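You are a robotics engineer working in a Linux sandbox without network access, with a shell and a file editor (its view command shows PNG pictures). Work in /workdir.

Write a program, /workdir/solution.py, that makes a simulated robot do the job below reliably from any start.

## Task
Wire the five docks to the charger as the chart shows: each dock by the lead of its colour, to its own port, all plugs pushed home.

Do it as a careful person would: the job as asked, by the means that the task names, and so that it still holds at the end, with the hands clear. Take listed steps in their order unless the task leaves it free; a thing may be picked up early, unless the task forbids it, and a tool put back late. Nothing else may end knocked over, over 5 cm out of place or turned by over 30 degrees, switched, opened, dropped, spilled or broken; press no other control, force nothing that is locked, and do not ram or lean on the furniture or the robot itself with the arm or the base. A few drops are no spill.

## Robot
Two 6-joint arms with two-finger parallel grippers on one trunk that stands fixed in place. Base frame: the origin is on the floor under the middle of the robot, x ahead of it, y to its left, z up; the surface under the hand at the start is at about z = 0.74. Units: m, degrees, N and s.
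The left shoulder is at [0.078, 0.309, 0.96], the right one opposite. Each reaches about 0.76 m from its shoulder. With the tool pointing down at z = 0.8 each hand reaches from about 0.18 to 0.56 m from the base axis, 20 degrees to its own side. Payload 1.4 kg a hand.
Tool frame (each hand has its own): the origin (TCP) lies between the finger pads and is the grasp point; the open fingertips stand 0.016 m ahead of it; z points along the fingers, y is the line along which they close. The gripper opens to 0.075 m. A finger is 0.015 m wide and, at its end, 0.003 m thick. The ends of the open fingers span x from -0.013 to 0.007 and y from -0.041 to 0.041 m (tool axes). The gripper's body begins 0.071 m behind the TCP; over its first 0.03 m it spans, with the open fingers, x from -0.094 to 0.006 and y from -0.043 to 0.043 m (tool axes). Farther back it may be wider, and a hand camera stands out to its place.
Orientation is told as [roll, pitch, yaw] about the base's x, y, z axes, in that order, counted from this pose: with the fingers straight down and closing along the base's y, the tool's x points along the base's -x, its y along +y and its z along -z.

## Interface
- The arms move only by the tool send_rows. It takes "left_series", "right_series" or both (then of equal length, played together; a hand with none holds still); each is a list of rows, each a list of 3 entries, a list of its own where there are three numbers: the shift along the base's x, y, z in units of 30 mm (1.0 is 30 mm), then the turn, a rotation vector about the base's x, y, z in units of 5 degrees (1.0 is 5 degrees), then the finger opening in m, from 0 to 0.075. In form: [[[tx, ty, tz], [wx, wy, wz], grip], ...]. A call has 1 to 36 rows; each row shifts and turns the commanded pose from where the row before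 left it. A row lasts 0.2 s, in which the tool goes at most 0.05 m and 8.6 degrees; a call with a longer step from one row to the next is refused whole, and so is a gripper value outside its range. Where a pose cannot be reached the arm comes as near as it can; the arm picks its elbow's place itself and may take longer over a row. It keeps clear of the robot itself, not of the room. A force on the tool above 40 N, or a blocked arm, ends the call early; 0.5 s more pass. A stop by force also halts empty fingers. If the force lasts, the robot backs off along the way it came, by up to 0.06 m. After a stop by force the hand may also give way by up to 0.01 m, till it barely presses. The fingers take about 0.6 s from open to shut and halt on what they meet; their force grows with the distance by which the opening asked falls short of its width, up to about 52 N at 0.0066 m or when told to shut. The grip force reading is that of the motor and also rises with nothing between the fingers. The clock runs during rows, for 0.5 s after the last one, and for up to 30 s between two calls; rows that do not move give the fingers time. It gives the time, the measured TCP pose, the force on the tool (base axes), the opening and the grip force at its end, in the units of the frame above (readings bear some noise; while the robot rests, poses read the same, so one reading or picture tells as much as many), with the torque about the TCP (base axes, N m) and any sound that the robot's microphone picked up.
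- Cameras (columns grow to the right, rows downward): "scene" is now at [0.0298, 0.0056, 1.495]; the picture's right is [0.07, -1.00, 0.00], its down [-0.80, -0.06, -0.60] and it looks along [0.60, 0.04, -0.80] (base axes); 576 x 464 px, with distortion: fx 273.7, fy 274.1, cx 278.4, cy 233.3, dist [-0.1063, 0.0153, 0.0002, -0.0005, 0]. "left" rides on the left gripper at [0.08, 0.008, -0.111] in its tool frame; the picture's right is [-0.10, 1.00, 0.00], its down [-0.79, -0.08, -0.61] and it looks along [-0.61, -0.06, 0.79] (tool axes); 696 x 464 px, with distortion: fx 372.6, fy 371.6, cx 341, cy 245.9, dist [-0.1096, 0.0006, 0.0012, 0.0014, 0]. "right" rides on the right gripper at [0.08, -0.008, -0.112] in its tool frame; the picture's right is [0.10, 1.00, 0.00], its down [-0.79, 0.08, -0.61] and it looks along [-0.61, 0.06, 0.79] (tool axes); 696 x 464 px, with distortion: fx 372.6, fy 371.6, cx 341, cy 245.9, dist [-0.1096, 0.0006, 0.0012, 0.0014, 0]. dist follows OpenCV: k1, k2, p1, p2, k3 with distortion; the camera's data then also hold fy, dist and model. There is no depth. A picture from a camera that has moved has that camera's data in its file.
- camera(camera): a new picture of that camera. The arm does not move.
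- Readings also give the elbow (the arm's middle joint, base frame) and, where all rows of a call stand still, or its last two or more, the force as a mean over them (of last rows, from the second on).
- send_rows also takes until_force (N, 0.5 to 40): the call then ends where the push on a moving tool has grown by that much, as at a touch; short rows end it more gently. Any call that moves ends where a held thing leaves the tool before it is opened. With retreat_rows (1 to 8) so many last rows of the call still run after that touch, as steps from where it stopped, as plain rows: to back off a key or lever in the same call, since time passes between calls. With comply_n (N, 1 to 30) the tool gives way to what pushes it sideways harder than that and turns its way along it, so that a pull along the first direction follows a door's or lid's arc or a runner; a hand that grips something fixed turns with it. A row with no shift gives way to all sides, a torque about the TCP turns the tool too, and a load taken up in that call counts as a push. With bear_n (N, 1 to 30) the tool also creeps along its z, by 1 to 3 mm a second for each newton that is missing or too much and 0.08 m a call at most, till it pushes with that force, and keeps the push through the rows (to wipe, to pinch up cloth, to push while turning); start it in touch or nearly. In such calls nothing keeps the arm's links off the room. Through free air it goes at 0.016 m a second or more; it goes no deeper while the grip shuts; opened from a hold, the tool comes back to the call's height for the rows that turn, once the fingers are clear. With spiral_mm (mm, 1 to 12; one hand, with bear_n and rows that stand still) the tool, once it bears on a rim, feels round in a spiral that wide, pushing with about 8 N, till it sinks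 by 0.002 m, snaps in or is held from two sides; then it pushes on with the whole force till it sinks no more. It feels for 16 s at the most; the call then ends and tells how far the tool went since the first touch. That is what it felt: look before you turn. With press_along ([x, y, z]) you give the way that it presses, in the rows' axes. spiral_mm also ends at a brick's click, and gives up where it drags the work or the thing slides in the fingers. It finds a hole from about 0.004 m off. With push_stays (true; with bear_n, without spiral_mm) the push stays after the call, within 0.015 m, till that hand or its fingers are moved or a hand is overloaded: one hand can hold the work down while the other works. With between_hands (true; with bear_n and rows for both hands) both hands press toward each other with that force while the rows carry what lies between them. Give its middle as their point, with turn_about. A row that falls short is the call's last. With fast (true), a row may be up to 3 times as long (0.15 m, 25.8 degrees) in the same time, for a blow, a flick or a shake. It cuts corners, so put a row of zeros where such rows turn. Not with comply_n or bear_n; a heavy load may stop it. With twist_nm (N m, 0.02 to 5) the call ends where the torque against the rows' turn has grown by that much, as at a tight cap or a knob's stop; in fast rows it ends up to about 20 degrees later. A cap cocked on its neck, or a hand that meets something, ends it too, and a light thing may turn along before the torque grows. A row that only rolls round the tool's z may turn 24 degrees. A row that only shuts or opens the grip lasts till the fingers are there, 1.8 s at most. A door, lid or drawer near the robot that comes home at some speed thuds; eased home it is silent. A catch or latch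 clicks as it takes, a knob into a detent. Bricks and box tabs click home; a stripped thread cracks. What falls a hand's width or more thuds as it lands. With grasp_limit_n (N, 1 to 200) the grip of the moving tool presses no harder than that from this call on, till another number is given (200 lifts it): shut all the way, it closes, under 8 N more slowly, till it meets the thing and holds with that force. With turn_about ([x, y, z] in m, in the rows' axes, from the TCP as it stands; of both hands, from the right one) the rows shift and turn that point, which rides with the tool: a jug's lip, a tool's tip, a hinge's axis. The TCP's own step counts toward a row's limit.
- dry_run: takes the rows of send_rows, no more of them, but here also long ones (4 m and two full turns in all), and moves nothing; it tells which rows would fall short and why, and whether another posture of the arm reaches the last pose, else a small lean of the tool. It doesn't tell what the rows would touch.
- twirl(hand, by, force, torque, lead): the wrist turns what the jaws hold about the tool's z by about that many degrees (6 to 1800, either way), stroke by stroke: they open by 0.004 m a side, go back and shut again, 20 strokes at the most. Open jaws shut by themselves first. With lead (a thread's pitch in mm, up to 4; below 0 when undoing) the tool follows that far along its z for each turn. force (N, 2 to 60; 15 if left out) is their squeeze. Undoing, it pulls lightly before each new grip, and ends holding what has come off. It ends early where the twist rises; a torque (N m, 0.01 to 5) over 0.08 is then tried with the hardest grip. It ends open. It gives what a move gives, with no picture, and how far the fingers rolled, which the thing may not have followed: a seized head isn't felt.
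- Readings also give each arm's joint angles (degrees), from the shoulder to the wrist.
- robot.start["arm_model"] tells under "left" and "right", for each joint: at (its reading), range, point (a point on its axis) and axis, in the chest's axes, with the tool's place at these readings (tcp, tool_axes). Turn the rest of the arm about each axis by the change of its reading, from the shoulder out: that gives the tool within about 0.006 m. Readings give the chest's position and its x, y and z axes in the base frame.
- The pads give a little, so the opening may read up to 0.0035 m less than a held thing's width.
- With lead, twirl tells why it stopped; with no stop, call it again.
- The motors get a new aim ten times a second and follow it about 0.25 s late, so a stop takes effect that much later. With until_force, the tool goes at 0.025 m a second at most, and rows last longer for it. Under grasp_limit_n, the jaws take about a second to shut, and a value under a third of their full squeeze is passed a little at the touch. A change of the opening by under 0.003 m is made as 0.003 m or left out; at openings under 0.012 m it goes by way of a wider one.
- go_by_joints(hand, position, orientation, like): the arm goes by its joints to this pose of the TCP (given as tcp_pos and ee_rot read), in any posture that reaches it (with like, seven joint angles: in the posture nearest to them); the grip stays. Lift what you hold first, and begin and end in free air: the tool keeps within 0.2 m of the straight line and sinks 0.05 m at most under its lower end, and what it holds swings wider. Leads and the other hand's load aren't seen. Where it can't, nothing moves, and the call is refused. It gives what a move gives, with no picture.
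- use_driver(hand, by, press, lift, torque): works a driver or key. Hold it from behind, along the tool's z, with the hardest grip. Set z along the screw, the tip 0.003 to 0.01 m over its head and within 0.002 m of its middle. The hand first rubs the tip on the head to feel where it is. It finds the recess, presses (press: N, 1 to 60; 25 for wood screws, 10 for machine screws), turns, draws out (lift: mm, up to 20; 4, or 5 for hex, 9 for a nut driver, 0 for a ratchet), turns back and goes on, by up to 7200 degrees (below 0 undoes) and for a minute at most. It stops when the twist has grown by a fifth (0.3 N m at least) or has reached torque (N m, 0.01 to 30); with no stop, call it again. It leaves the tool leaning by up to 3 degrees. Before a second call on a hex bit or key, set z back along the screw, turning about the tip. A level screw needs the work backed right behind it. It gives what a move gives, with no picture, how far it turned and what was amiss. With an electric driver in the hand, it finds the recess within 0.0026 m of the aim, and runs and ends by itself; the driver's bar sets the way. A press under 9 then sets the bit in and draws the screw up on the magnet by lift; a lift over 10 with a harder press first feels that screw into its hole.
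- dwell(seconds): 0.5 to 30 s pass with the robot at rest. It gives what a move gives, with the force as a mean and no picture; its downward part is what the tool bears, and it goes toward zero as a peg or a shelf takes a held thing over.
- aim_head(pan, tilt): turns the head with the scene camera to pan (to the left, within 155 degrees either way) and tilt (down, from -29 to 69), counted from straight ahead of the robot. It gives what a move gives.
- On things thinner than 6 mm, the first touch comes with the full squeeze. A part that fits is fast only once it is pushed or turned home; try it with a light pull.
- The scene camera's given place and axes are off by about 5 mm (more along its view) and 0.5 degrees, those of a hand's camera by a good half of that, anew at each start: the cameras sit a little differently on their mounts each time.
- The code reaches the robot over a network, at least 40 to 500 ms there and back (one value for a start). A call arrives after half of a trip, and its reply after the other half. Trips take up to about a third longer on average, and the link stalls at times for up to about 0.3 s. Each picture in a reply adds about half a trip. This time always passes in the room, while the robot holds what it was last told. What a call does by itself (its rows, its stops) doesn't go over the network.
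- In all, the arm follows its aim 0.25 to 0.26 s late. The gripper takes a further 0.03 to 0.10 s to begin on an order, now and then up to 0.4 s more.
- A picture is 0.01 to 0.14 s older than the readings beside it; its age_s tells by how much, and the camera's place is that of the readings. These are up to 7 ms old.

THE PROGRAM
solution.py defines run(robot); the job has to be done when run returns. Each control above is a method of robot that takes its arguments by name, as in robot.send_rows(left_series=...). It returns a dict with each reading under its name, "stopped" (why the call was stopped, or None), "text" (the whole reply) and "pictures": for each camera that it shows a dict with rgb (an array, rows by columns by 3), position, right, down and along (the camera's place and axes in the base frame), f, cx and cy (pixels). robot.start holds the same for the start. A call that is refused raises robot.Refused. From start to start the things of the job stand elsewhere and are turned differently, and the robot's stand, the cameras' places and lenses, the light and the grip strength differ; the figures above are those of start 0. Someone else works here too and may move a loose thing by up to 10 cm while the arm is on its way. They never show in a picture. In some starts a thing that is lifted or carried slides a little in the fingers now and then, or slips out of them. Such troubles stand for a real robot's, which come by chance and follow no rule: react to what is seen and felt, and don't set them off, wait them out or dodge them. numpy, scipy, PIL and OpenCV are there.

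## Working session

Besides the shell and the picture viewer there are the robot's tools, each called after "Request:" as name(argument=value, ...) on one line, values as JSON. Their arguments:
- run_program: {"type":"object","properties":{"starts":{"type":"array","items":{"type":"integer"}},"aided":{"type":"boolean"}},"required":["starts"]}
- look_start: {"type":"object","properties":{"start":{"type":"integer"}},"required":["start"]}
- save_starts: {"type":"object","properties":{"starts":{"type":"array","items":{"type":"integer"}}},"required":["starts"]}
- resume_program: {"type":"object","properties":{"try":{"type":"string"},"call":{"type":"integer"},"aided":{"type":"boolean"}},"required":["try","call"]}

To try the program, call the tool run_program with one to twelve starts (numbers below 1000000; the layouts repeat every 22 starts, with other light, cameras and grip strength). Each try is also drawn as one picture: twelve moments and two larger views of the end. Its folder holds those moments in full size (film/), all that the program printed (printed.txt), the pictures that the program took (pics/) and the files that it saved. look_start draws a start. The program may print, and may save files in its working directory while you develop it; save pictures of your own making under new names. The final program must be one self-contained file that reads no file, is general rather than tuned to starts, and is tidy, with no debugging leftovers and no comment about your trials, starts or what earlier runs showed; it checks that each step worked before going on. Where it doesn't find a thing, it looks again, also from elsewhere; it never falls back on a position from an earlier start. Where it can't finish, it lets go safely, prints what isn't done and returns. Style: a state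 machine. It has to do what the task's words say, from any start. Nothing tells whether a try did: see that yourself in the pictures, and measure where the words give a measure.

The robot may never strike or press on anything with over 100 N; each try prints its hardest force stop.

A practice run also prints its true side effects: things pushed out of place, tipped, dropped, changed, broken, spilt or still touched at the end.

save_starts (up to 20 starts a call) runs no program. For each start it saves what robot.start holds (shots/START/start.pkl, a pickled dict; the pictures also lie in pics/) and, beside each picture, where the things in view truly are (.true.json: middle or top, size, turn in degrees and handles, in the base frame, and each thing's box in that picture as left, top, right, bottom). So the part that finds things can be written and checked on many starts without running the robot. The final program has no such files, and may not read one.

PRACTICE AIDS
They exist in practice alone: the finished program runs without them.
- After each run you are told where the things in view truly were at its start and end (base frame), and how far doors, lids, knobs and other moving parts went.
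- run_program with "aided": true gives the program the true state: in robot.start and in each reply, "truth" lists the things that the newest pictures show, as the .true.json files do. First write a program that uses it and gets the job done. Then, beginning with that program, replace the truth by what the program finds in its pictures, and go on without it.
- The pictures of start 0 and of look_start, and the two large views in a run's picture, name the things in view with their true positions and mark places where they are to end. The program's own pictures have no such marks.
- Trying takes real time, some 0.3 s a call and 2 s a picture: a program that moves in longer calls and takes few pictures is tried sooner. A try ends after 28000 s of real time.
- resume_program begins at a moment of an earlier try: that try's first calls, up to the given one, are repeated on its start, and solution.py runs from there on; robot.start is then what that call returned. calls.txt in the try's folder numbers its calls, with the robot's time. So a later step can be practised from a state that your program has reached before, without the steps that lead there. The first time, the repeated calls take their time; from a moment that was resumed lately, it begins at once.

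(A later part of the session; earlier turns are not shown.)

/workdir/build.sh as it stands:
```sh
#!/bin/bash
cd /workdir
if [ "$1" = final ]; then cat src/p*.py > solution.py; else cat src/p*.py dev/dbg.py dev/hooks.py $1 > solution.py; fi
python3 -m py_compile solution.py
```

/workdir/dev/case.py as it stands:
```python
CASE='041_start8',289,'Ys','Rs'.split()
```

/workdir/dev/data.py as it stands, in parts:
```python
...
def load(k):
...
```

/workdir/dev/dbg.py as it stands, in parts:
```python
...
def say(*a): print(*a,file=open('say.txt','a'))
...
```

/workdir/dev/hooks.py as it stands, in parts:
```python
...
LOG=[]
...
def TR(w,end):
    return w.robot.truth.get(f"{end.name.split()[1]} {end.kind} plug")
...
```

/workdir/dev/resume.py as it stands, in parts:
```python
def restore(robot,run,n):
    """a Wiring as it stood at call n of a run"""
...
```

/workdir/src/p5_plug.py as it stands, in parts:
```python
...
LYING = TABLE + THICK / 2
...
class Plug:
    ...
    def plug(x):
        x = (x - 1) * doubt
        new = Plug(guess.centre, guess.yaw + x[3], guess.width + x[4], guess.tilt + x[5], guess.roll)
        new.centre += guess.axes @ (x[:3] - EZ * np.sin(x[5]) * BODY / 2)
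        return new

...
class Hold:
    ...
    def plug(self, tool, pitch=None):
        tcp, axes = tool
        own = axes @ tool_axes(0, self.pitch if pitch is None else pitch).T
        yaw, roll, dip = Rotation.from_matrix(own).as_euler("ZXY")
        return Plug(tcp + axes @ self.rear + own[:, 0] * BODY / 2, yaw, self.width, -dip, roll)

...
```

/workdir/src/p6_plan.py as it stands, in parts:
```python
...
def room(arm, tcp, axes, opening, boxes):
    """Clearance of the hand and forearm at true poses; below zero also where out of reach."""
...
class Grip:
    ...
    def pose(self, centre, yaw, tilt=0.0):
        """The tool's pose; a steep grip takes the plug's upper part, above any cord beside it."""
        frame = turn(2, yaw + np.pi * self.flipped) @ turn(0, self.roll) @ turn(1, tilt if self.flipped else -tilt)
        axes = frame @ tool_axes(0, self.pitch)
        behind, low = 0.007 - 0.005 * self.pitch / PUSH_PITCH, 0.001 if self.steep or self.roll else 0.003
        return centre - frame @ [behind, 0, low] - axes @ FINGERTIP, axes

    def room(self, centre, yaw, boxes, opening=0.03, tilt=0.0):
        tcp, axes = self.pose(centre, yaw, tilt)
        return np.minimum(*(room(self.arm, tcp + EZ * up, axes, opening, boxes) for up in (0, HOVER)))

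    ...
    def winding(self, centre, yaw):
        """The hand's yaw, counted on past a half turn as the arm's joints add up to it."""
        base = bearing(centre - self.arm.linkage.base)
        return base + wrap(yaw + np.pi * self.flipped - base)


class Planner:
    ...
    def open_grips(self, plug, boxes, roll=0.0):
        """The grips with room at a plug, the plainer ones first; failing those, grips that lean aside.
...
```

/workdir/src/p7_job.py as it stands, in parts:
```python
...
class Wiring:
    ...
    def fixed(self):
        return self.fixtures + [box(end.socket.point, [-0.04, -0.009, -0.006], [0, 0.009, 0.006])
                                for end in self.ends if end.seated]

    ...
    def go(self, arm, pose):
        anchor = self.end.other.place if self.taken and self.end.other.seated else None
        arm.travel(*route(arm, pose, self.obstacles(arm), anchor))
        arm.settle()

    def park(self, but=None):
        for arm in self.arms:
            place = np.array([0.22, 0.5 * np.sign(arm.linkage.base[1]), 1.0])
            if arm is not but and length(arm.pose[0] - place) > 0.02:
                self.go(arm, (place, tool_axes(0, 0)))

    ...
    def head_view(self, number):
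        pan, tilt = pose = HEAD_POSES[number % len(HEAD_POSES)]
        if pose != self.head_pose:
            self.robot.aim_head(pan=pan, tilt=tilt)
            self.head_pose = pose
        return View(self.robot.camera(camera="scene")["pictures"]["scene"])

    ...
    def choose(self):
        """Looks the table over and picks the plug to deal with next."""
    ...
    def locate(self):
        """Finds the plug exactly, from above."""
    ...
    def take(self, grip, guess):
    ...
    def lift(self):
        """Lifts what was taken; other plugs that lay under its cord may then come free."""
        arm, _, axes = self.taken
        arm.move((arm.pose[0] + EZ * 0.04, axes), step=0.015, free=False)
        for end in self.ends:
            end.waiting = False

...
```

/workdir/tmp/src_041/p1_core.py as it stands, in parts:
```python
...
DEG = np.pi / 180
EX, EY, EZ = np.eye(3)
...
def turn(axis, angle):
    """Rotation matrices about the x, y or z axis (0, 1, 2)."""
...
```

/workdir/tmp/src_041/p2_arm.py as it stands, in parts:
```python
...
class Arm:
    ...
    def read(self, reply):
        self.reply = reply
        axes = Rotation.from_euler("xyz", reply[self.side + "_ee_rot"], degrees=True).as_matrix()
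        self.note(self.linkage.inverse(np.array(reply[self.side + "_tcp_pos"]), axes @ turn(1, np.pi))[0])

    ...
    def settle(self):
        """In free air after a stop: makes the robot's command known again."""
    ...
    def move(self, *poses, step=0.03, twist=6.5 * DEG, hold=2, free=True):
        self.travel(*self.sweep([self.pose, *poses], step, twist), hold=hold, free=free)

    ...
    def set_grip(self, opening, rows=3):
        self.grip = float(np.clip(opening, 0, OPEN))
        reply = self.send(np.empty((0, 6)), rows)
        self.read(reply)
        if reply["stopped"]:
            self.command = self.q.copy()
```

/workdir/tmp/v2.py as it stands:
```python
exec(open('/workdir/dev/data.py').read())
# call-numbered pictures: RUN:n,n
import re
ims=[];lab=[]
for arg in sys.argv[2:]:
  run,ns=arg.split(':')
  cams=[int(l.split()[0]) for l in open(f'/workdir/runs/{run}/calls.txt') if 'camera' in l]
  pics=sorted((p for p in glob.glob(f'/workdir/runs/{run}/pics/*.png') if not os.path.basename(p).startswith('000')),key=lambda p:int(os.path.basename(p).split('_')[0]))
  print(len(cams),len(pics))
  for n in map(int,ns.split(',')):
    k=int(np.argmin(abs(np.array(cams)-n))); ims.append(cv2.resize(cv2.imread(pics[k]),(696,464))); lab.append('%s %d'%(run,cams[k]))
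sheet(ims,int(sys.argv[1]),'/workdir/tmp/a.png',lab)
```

```bash
cd /workdir; cat > tmp/r5.py <<'E'
import pickle,glob,re,os
for d in sorted(glob.glob('/workdir/runs/03[1-6]_*')+glob.glob('/workdir/runs/041_*')):
    if not os.path.exists(d+'/log.pkl'): continue
    S=open(d+'/say.txt').read()
    tugs=re.findall(r'-- tug #(\d+) t=\d+ (\w+)',S)
    if not tugs: continue
    L=pickle.load(open(d+'/log.pkl','rb'))['log']; o=[]
    for n,name in tugs:
        col={'B':'blue','G':'green','P':'pink','R':'red','Y':'yellow'}[name[0]]; k,ok=('small','flat') if name[1]=='s' else ('flat','small')
        H=[r for r in L if r['what']=='head' and 'all' in r]
        a=[r for r in H if r['n']<int(n)][-1:]; b=[r for r in H if r['n']>int(n)][:1]
        if not(a and b): continue
        def h(r,k):
            t=r['all'].get(f'{col} {k} plug'); return t and '%d/%d'%(round((t['foot_top_z'][1]-t['foot_top_z'][0])*1e3),t['tilt']-90)
        ot=b[0]['all'].get(f'{col} {ok} plug')
        o.append(f"{name}{'*' if ot and ot['centre'][2]>.765 else ''}#{n} {h(a[0],k)}>{h(b[0],k)}")
    print(os.path.basename(d),' | '.join(o))
E
python3 tmp/r5.py
cat > dev/x4.py <<'E'

def run(robot):
    RUN,N,NAME,SEAT,ANG=CASE
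    w=restore(robot,RUN,N)
    for a in w.arms: a.settle()
    for k in SEAT: w.by[k].seated=True
    w.head_pose=None; e=w.by[NAME]
    def H(tag):
        w.park(); w.choose(); w.end=e; o=[]
        for x in (e,e.other):
            t=TR(w,x); o.append((t['centre'],t['yaw'],t['tilt']-90,round((t['foot_top_z'][1]-t['foot_top_z'][0])*1e3)))
        say('##',tag,w.robot.n,*o)
    H('start')
    anchor=(e.other.socket.point-EX*0.04)*[1,1,0]+EZ*LYING
    for last in (0.44,0.46,0.48,0.50):
        for _ in range(3):
            w.end=e
            if w.locate()==w.plan: break
        w.end=e; way=turn(2,ANG*DEG)[:,0]
        grips=[g for g in w.planner.open_grips(e.plug,w.fixed()) if g.steep]
        g=next(g for g in grips if min(g.room(anchor+way*d,ANG*DEG,w.fixed()) for d in (.4,.5))>0.004 and abs(g.winding(anchor+way*.45,ANG*DEG)-g.winding(e.plug.centre,e.plug.yaw))<170*DEG)
        arm=g.arm; w.grip=g; w.stage=e.plug
        try: w.take(g,e.plug)
        except Setback as s: say('  ',s)
        say('   grip',arm.side,g.pitch/DEG,g.flipped,'w',arm.width)
        w.taken=(arm,*arm.pose); w.lift()
        P=lambda d,up: g.pose(anchor+way*d+EZ*up,ANG*DEG)
        w.go(arm,P(0.40,0.03))
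        for d in np.arange(0.42,last+.001,0.01):
            arm.move(P(d,0.03),step=0.01,free=False); say('   d %.2f'%d,'lag %.1f'%((P(d,.03)[0]-arm.pose[0])@way*1e3),arm.reply[arm.side+'_contact_force'])
        w.head_view(0)
        arm.move(P(last-0.025,0.03),P(last-0.025,0.001),step=0.01,free=False); w.taken=None; arm.set_grip(arm.width+0.016); arm.move(P(last-0.025,0.055))
        H(last)
    pickle.dump(dict(log=LOG,models={a.side:a.model for a in w.arms},start=w.D['start'],eyes=w.D['eyes']),open('log.pkl','wb'))
E
echo "CASE='041_start3',584,'Bs','Rs Rf Ys Yf Ps Pf Bf'.split(),112" > dev/case.py; ./build.sh "dev/resume.py dev/x4.py dev/case.py"; python3 tmp/v2.py 1 041_start3:584
```

```text
031_start0 Bs#259 11/0>12/-2
031_start4 Rf*#223 18/2>16/-1 | Rf*#241 16/-1>17/-4 | Rf*#259 17/-4>17/-8 | Bf*#411 16/0>17/-3 | Bf*#444 18/-4>22/-7 | Gf*#525 11/0>19/0 | Gf*#545 19/0>19/0 | Gf*#551 19/0>19/0 | Gf*#557 19/0>19/0 | Gf*#563 19/0>19/0 | Gf*#569 19/0>19/0 | Gf*#575 19/0>19/0 | Gf*#581 19/0>19/0 | Gf*#587 19/0>19/0 | Gf*#593 19/0>19/0 | Gf*#599 19/0>19/0
031_start6 Ps#124 11/0>15/-5 | Bf#269 11/0>11/0 | Pf*#351 11/0>11/0 | Pf*#357 11/0>11/0 | Pf*#363 11/0>11/0 | Pf*#369 11/0>11/0 | Pf*#375 11/0>11/0 | Pf*#381 11/0>11/0 | Pf*#387 11/0>11/0 | Pf*#393 11/0>11/0 | Pf*#399 11/0>11/0 | Pf*#405 11/0>11/0 | Pf*#411 11/0>11/0 | Pf*#417 11/0>11/0 | Pf*#423 11/0>11/0 | Pf*#429 11/0>11/0
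031_start7 Ps#335 11/0>11/0 | Yf*#460 11/0>11/0 | Yf*#476 11/0>14/0
035_start0 Bs#256 11/0>11/0
035_start2 Yf*#283 11/0>12/-2
035_start4 Rf*#241 17/-2>17/-2 | Rf*#272 17/-2>19/-8
035_start7 Yf*#252 13/-3>12/-2
036_start10 Yf*#216 11/0>11/0
036_start14 Bs#282 11/0>11/0 | Bs#312 11/0>11/0 | Bs#342 11/0>11/0 | Bs#372 11/0>11/0 | Bs#404 11/0>11/0
036_start17 Bf#150 11/0>16/-6 | Rf*#320 11/0>17/-4 | Ps#339 11/0>11/0 | Bs*#538 11/0>11/0 | Bs*#572 11/0>11/0
036_start18 Bs#341 11/0>12/-2
036_start9 Gs#343 11/0>11/0 | Gs#365 11/0>11/0 | Gs#401 11/0>11/0 | Gs#423 11/0>11/0 | Gs#459 11/0>11/0 | Gs#481 11/0>11/0 | Gs#517 11/0>11/0 | Gs#539 11/0>11/0 | Gs#575 11/0>11/0 | Gs#597 11/0>11/0 | Gs#633 11/0>11/0 | Gs#655 11/0>11/0 | Gs#691 11/0>11/0 | Gs#713 11/0>11/0 | Gs#749 11/0>11/0 | Gs#771 11/0>11/0 | Gf#802 19/-10>19/-10
041_start14 Rf*#217 11/0>12/-2
041_start16 Yf*#314 14/-2>22/-7
041_start17 Bf#194 11/0>13/-3 | Yf*#252 11/0>11/0
041_start19 Rf*#175 19/-4>12/1 | Yf*#305 11/0>16/-6
041_start3 Rf*#175 12/-1>15/-5 | Yf*#278 11/0>11/0 | Bs#356 11/0>17/-8 | Bs#407 17/0>16/0 | Bs#438 16/0>17/0 | Bs#463 17/0>26/-21 | Bs#514 16/0>13/0
041_start8 Ys#134 15/-4>12/0 | Ys#182 16/0>14/0 | Ys#231 17/0>13/0 | Gs#448 11/0>16/-7
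198 198
```

View /workdir/tmp/a.png

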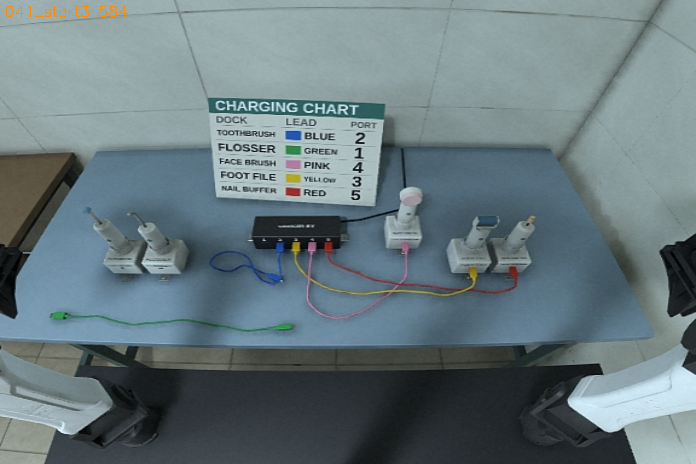

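```bash
cd /workdir && cat build.sh && wc -l src/* dev/* && ls
```

```text
#!/bin/bash
cd /workdir
if [ "$1" = final ]; then cat src/p*.py > solution.py; else cat src/p*.py dev/dbg.py dev/hooks.py $1 > solution.py; fi
python3 -m py_compile solution.py
   156 src/p1_core.py
   251 src/p2_arm.py
   191 src/p3_head.py
   199 src/p4_hand.py
   328 src/p5_plug.py
   205 src/p6_plan.py
   748 src/p7_job.py
    12 dev/a1.py
    12 dev/a10.py
    19 dev/a11.py
    22 dev/a12.py
    30 dev/a13.py
    24 dev/a2.py
    16 dev/a3.py
    17 dev/a4.py
    11 dev/a5.py
    21 dev/a6.py
    14 dev/a7.py
    14 dev/a8.py
     8 dev/a9.py
    38 dev/base.py
    24 dev/brief.py
    20 dev/cal0.py
     1 dev/case.py
    18 dev/cheat.py
    45 dev/data.py
    26 dev/dbg.py
    25 dev/e1.py
    21 dev/e2.py
    23 dev/e3.py
    17 dev/e4.py
    11 dev/e5.py
     4 dev/ed.py
    24 dev/geo.py
   114 dev/hooks.py
    46 dev/kin.py
    22 dev/mkres.py
    12 dev/plot.py
    31 dev/resume.py
    51 dev/sfm.py
    32 dev/sfm2.py
    34 dev/sfm3.py
    51 dev/sfm4.py
    27 dev/sfm5.py
    11 dev/sfm6.py
    27 dev/sfm7.py
    14 dev/sheet.py
    11 dev/survey_only.py
    15 dev/x1.py
    48 dev/x2.py
    14 dev/x3.py
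    34 dev/x4.py
    17 dev/x5.py
    12 dev/x6.py
    23 dev/x7.py
    12 dev/x8.py
   102 dev/x_base.py
    21 dev/y1.py
    34 dev/y2.py
    57 dev/y3.py
    45 dev/y4.py
    53 dev/y5.py
    30 dev/z1.py
    26 dev/z2.py
  3621 total
__pycache__
build.sh
dev
pics
runs
shots
solution.py
src
start0
tmp
```

```bash
cd /workdir && cat src/p1_core.py src/p2_arm.py
```

```text
import itertools

import cv2
import numpy as np
from scipy import ndimage
from scipy.optimize import least_squares, lsq_linear
from scipy.spatial.transform import Rotation

# ----------------------------------------------------------------------------
# Geometry. Lengths in metres, angles in radians, z up, x into the sockets.
# ----------------------------------------------------------------------------

DEG = np.pi / 180
EX, EY, EZ = np.eye(3)
TABLE = 0.74
SIDES = ("left", "right")


class Setback(Exception):
    """A step did not work; the state machine decides what to try next."""


def turn(axis, angle):
    """Rotation matrices about the x, y or z axis (0, 1, 2)."""
    angle = np.asarray(angle, float)
    i, j = (axis + 1) % 3, (axis + 2) % 3
    m = np.zeros(angle.shape + (3, 3))
    m[..., axis, axis] = 1
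    m[..., i, i] = m[..., j, j] = np.cos(angle)
    m[..., j, i] = np.sin(angle)
    m[..., i, j] = -m[..., j, i]
    return m


def tool_axes(yaw, pitch, roll=0.0):
    """Tool axes with the fingers pitched forward from straight down."""
    return turn(2, yaw) @ turn(0, roll) @ turn(1, np.pi - np.asarray(pitch))


def spin(vector):
    return Rotation.from_rotvec(vector).as_matrix()


def spin_between(new, old):
    return Rotation.from_matrix(new @ np.swapaxes(old, -1, -2)).as_rotvec()


def apply(axes, vector):
    return (axes @ np.asarray(vector, float)[..., None])[..., 0]


def wrap(angle):
    return (angle + np.pi) % (2 * np.pi) - np.pi


def length(vector):
    return np.linalg.norm(vector, axis=-1)


def bearing(vector):
    return np.arctan2(vector[..., 1], vector[..., 0])


class Linkage:
    """Kinematics of one arm: a base turn, three parallel joints and a wrist."""

    def __init__(self, model, chest):
        used = [0, 1, 3, 4, 5, 6]
        points = np.array(model["point"])[used] + chest
        tcp = np.array(model["tcp"]) + chest
        self.start = tcp, Rotation.from_matrix(np.transpose(model["tool_axes"])).as_matrix()
        fingers = self.start[1][:, 2]
        wrist = points[5] + fingers * ((points[4] - points[5]) @ fingers)
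        self.base = np.r_[points[0, :2], points[1, 2]]
        chain = np.vstack([points[1:4], wrist]) - self.base
        self.shoulder = length(chain[0])
        self.links = length(np.diff(chain, axis=0))
        self.tool = (tcp - wrist) @ self.start[1]
        self.limits = np.tile([-np.pi, np.pi], (6, 1))
        q = self.inverse(*self.start)[0]
        sense = np.sign((self.forward(q)[3] * np.array(model["axis"])[used]).sum(1))
        room = (np.array(model["range"]) - np.array(model["at"])[:, None])[used] * DEG
        self.limits = np.sort(q[:, None] + sense[:, None] * room, 1)

    def forward(self, q):
        """TCP, tool axes, and the joints' points and axes."""
        slopes = np.cumsum(q[..., 1:4], -1)
        yaw = turn(2, q[..., 0])
        out, across = yaw[..., 0], yaw[..., 1]
        points = [self.base + 0 * out, self.base + self.shoulder * out]
        for k, link in enumerate(self.links):
            slope = slopes[..., k, None]
            points.append(points[-1] + link * (np.sin(slope) * out + np.cos(slope) * EZ))
        wrist = yaw @ turn(1, slopes[..., 2])
        axes = wrist @ turn(0, q[..., 4] - np.pi / 2) @ turn(2, q[..., 5])
        hinges = [EZ + 0 * out, across, across, across, wrist[..., 0], axes[..., 2]]
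        return (points[-1] + axes @ self.tool, axes,
                np.stack(points + points[-1:], -2), np.stack(hinges, -2))

    def inverse(self, tcp, axes):
        """Joint angles and their margin to the limits (below zero: out of reach)."""
        wrist = tcp - axes @ self.tool - self.base
        q1 = bearing(wrist)
        m = turn(2, -q1) @ axes
        slope = np.arctan2(m[..., 0, 2], m[..., 2, 2]) % (2 * np.pi)
        upper, fore, hand = self.links
        r = length(wrist[..., :2]) - self.shoulder - hand * np.sin(slope)
        z = wrist[..., 2] - hand * np.cos(slope)
        cosine = (r * r + z * z - upper ** 2 - fore ** 2) / (2 * upper * fore)
        q3 = np.arccos(np.clip(cosine, -1, 1))
        q2 = np.arctan2(r, z) - np.arctan2(fore * np.sin(q3), upper + fore * np.cos(q3))
        q5 = np.pi / 2 - np.arcsin(np.clip(m[..., 1, 2], -1, 1))
        q6 = np.arctan2(m[..., 1, 0], m[..., 1, 1])
        q = np.stack(np.broadcast_arrays(q1, q2, q3, slope - q2 - q3, q5, q6), -1)
        margin = np.minimum(q - self.limits[:, 0], self.limits[:, 1] - q).min(-1)
        return q, np.minimum(margin, q3 - 15 * DEG)

    def weight_torque(self, q):
        """Rough torque of the arm's own weight at each joint."""
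        _, axes, points, hinges = self.forward(q)
        centres = np.concatenate([(points[..., 1:4, :] + points[..., 2:5, :]) / 2,
                                  points[..., 5:, :] + axes[..., None, :, 2] * 0.035,
                                  points[..., 5:, :] + axes[..., None, :, 2] * 0.095], -2)
        weights = -9.81 * np.array([1.5, 1.0, 0.45, 0.4, 0.7]) * np.triu(np.ones((6, 5)), -1)
        levers = weights @ centres - weights.sum(1)[:, None] * points
        return (np.cross(levers, EZ) * hinges).sum(-1)


class Friction:
    """Learns how far each soft joint trails its command, by direction and load."""

    PRIOR = DEG * np.array([[0, 0, .35, 0], [.3, -.05, .3, .105], [-.1, 0, .25, .11],
                            [.3, -.5, .45, .35], [0, -.7, .6, .35], [0, 0, .55, 0]])
    DOUBT = DEG * np.array([[.08, 0, .08, 0], [.3, .04, .15, .02], [.3, .05, .15, .02],
                            [.5, .5, .15, .15], [.15, .5, .12, .15], [.1, 0, .12, 0]])

    def __init__(self):
        self.terms = self.PRIOR.copy()
        self.doubt = np.array([np.diag(d ** 2) for d in self.DOUBT])

    @staticmethod
    def features(load, way):
        return np.stack(np.broadcast_arrays(1.0, load, way, way * abs(load)), -1)

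    def lag(self, load, way):
        return (self.features(load, way) * self.terms).sum(-1)

    def learn(self, load, way, lag, travel):
        drift = (0.03 * DEG) ** 2 * (1 + min(travel / (3 * DEG), 12))
        for j in np.nonzero(way)[0]:
            f = self.features(load[j], way[j])
            self.doubt[j] += np.diag([drift, 0, drift / 3, 0])
            spread = self.doubt[j] @ f
            gain = spread / (f @ spread + (0.1 * DEG) ** 2)
            self.terms[j] += gain * np.clip(lag[j] - f @ self.terms[j], -0.8 * DEG, 0.8 * DEG)
            self.doubt[j] -= np.outer(gain, spread)


class View:
    """One picture with its lens and the place it was taken from."""

    def __init__(self, picture):
        self.rgb = np.asarray(picture["rgb"])
        self.lens = np.array([[picture["f"], 0, picture["cx"]],
                              [0, picture.get("fy", picture["f"]), picture["cy"]], [0, 0, 1.0]])
        self.dist = np.array(picture.get("dist", np.zeros(5)), float)
        axes = np.transpose([picture["right"], picture["down"], picture["along"]])
        self.told = np.array(picture["position"], float), Rotation.from_matrix(axes).as_matrix()
        self.origin, self.axes = self.told

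    def pixels(self, local):
        """Pixels of points in camera axes; points well out of view land far outside."""
        depth = np.maximum(local[..., 2], 1e-4)
        x, y = local[..., 0] / depth, local[..., 1] / depth
        r = np.minimum(x * x + y * y, 2.5)
        k1, k2, p1, p2, k3 = self.dist
        gain = 1 + r * (k1 + r * (k2 + r * k3))
        x0, y0 = np.clip(x, -2, 2), np.clip(y, -2, 2)
        bent = np.stack([x * gain + 2 * p1 * x0 * y0 + p2 * (r + 2 * x0 * x0),
                         y * gain + 2 * p2 * x0 * y0 + p1 * (r + 2 * y0 * y0)], -1)
        return bent * np.diag(self.lens)[:2] + self.lens[:2, 2]

    def project(self, points):
        return self.pixels((points - self.origin) @ self.axes)

    def sees(self, points, border=0):
        uv = self.project(points)
        return ((uv >= border) & (uv <= np.array(self.rgb.shape[1::-1]) - 1 - border)).all(-1)

    def rays(self, uv):
        uv = np.asarray(uv, float)
        flat = cv2.undistortPointsIter(uv.reshape(-1, 1, 2), self.lens, self.dist, None, None,
                                       (cv2.TERM_CRITERIA_COUNT, 25, 0)).reshape(uv.shape)
        return np.concatenate([flat, np.ones(uv.shape[:-1] + (1,))], -1) @ self.axes.T

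    def on_plane(self, uv, axis, value):
        rays = self.rays(uv)
        return self.origin + rays * ((value - self.origin[axis]) / rays[..., axis])[..., None]

    def sample(self, image, points, smooth=cv2.INTER_LINEAR):
        """The image at a grid of points in space; zero where they are out of view."""
        uv = np.clip(self.project(points), -1e4, 1e4).astype(np.float32)
        return cv2.remap(image, uv[..., 0], uv[..., 1], smooth)


# ----------------------------------------------------------------------------
# One arm: where its hand truly is, and how to move it in spite of soft joints.
# ----------------------------------------------------------------------------

OPEN = 0.075
OFFSET, SHIFT, MOUNT_TURN, MOUNT_SHIFT, PLAY, SAG = (
    slice(0, 6), slice(6, 9), slice(9, 12), slice(12, 15), slice(15, 21), slice(21, 27))
MODEL_PRIOR = np.r_[np.zeros(15), DEG * np.array([.22, .06, .03, 0, .1, 0]),
                    0, .0015, .002, .006, .002, 0]
MODEL_DOUBT = np.r_[DEG * np.array([1, 1.5, 1.5, 4, 4, 4]), [.03] * 3, [.5 * DEG] * 3, [.003] * 3,
                    DEG * np.array([.08, .05, .04, .04, .08, .04]),
                    1e-5, .0007, .001, .002, .002, 1e-5]
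SOFTNESS = np.array([.0135, .014, .015, .107, .105, .1])    # radians per newton metre
PLAY_WIDTH = 0.2 * DEG


class Arm:
    def __init__(self, robot, side):
        self.robot, self.side = robot, side
        chest = np.array([0, 0, round(robot.start["chest position"][2], 3)])
        self.linkage = Linkage(robot.start["arm_model"][side], chest)
        self.friction = Friction()
        self.model = MODEL_PRIOR.copy()
        tcp, axes = self.linkage.start
        origin, camera = View(robot.start["pictures"][side]).told
        self.mount = (origin - tcp) @ axes, axes.T @ camera
        self.q = self.command = self.linkage.inverse(tcp, axes)[0]
        self.slack = np.zeros(6)
        self.grip = OPEN
        self.reply = robot.start
        self.heard = []
        self.adrift = False

    # -- the calibrated model

    def true_pose(self, q, slack, model=None, load=None):
        model = self.model if model is None else model
        load = self.linkage.weight_torque(q) if load is None else load
        tcp, axes, _, _ = self.linkage.forward(
            q + model[OFFSET] - model[PLAY] * slack + model[SAG] * load)
        return tcp + model[SHIFT], axes

    def camera_in_tool(self, model=None):
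        model = self.model if model is None else model
        return self.mount[0] + model[MOUNT_SHIFT], spin(model[MOUNT_TURN]) @ self.mount[1]

    def camera_pose(self, tcp, axes, model=None):
        origin, camera = self.camera_in_tool(model)
        return tcp + axes @ origin, axes @ camera

    def joints_for(self, tcp, axes):
        """Motor angles (play left aside) for a true pose, and their margin."""
        q, margin = self.linkage.inverse(tcp - self.model[SHIFT], axes)
        motors = q - self.model[OFFSET] - self.model[SAG] * self.linkage.weight_torque(q)
        limits = self.linkage.limits
        return motors, np.minimum(margin, np.minimum(motors - limits[:, 0], limits[:, 1] - motors).min(-1))

    @property
    def pose(self):
        return self.true_pose(self.q, self.slack)

    @property
    def width(self):
        return self.reply[self.side + "_width"]

    def look(self):
        view = View(self.robot.camera(camera=self.side)["pictures"][self.side])
        axes = view.told[1] @ self.mount[1].T
        self.note(self.linkage.inverse(view.told[0] - axes @ self.mount[0], axes)[0])
        view.arm, view.q, view.slack, view.width = self, self.q, self.slack, self.width
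        return self.place(view)

    def place(self, view):
        view.tool = self.true_pose(view.q, view.slack)
        view.origin, view.axes = self.camera_pose(*view.tool)
        return view

    # -- moving

    def note(self, q):
        self.slack = np.clip(self.slack + (q - self.q) / PLAY_WIDTH, -1, 1)
        self.q = q

    def read(self, reply):
        self.reply = reply
        axes = Rotation.from_euler("xyz", reply[self.side + "_ee_rot"], degrees=True).as_matrix()
        self.note(self.linkage.inverse(np.array(reply[self.side + "_tcp_pos"]), axes @ turn(1, np.pi))[0])

    def send(self, commands, hold):
        """Plays joint commands as rows; returns why the robot stopped, or None."""
        commands = np.vstack([self.command, commands])
        tcp, axes, _, _ = self.linkage.forward(commands)
        rows = []
        for k in range(1, len(commands)):
            shift, twist = tcp[k] - tcp[k - 1], spin_between(axes[k], axes[k - 1]) / DEG
            n = int(max(length(shift) / 0.049, length(twist) / 8.5)) + 1
            rows += [[(shift / 0.03 / n).tolist(), (twist / 5 / n).tolist(), self.grip]] * n
        rows += [[[0, 0, 0], [0, 0, 0], self.grip]] * hold
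        self.command = commands[-1]
        for part in np.array_split(np.arange(len(rows)), (len(rows) + 35) // 36):
            reply = self.robot.send_rows(**{self.side + "_series": [rows[k] for k in part]})
            self.adrift |= bool(reply["stopped"]) or "out of reach" in reply["text"]
            if reply.get("heard"):
                self.heard.append(str(reply["heard"]))
            if reply["stopped"]:
                break
        return reply

    def follow(self, tcp, axes, force=None, hold=2, free=True):
        """Follows true poses, one a row, leading each joint by its friction.

        force: one push per row (newtons, base axes) and the point where it acts.
        """
        links, margin = self.joints_for(tcp, axes)
        if margin.min() < 0.5 * DEG:
            raise Setback("a pose is out of reach")
        loads = self.linkage.weight_torque(links)
        play = self.model[PLAY]
        start = self.q
        target, link = self.q.copy(), self.q - play * self.slack
        middle = self.friction.lag(loads[0], 0)
        lead = np.clip((self.command - self.q - middle) / (self.friction.lag(loads[0], 1) - middle), -.6, .6)
        way, turned, commands = np.zeros(6), self.q.copy(), []
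        for wanted, load in zip(links, loads):
            moves = abs(wanted - link) > np.where(np.sign(wanted - link) == way, 0, 0.08 * DEG)
            new_way = np.where(moves, np.sign(wanted - link), way)
            turned = np.where(new_way != way, target, turned)
            link = np.where(moves, wanted, link)
            target = np.where(moves, wanted + play * new_way, target)
            way = new_way
            commands.append(target + self.friction.lag(load, np.where(way != 0, way, lead * 0.5)))
        commands = np.array(commands)
        if force is not None:
            pushes, point = force
            _, _, points, hinges = self.linkage.forward(links)
            levers = np.cross(hinges, point - self.model[SHIFT] - points)
            commands += apply(levers, pushes) * SOFTNESS
        reply = self.send(commands, hold)
        self.note(turned)
        self.read(reply)
        if reply["stopped"]:
            self.command = self.q.copy()
        elif free and force is None and hold >= 2 and not self.adrift:
            settled = (self.q - turned) * way > 0.7 * DEG
            self.friction.learn(loads[-1], way * settled, self.command - self.q, length(self.q - start))
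        return reply["stopped"]

    def settle(self):
        """In free air after a stop: makes the robot's command known again."""
        if self.adrift:
            reply, q = self.reply, self.q
            self.read(self.robot.go_by_joints(
                hand=self.side, position=list(reply[self.side + "_tcp_pos"]),
                orientation=list(reply[self.side + "_ee_rot"]), like=list(reply[self.side + "_joint angles"])))
            self.command, self.adrift = q, False

    @staticmethod
    def sweep(poses, step, twist, ease=True):
        """Rows through a list of poses, slowing down at the end."""
        legs = [(a, b[0] - a[0], spin_between(b[1], a[1])) for a, b in zip(poses, poses[1:])]
        spans = np.array([max(length(d) / step, length(w) / twist, 1e-6) for _, d, w in legs])
        total = spans.sum()
        tail = [gap for gap in (0.85, 0.3, 0.08) if gap < total * 0.8] if ease else []
        run = total - (tail[0] if tail else 0)
        marks = np.r_[np.linspace(0, run, int(np.ceil(run)) + 1)[1:], total - np.array(tail[1:] + [0] * bool(tail))]
        tcp, axes = [], []
        for mark in marks:
            k = min(np.searchsorted(np.cumsum(spans), mark - 1e-9), len(legs) - 1)
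            (p, a), d, w = legs[k]
            part = (mark - spans[:k].sum()) / spans[k]
            tcp.append(p + d * part)
            axes.append(spin(w * part) @ a)
        return np.array(tcp), np.array(axes)

    def move(self, *poses, step=0.03, twist=6.5 * DEG, hold=2, free=True):
        self.travel(*self.sweep([self.pose, *poses], step, twist), hold=hold, free=free)

    def travel(self, tcp, axes, **options):
        stop = self.follow(tcp, axes, **options)
        if stop:
            raise Setback(f"the {self.side} arm stopped: {stop}")

    def rise(self, height):
        """Lifts the hand from wherever it is, as straight as the joints' limits allow."""
        q, commands = self.q, []
        for _ in range(4):
            tcp, _, points, hinges = self.linkage.forward(q)
            rates = np.hstack([np.cross(hinges, tcp - points), 0.05 * hinges]).T
            room = (self.linkage.limits - q[:, None]) * 0.5 + [0.2 * DEG, -0.2 * DEG]
            q = q + lsq_linear(rates, np.r_[EZ * height / 4, 0, 0, 0], room.clip(-8 * DEG, 8 * DEG).T).x
            commands.append(q + self.friction.lag(self.linkage.weight_torque(q), np.sign(q - self.q)))
        reply = self.send(np.array(commands), 2)
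        self.read(reply)
        if reply["stopped"]:
            self.command = self.q.copy()

    def set_grip(self, opening, rows=3):
        self.grip = float(np.clip(opening, 0, OPEN))
        reply = self.send(np.empty((0, 6)), rows)
        self.read(reply)
        if reply["stopped"]:
            self.command = self.q.copy()
```

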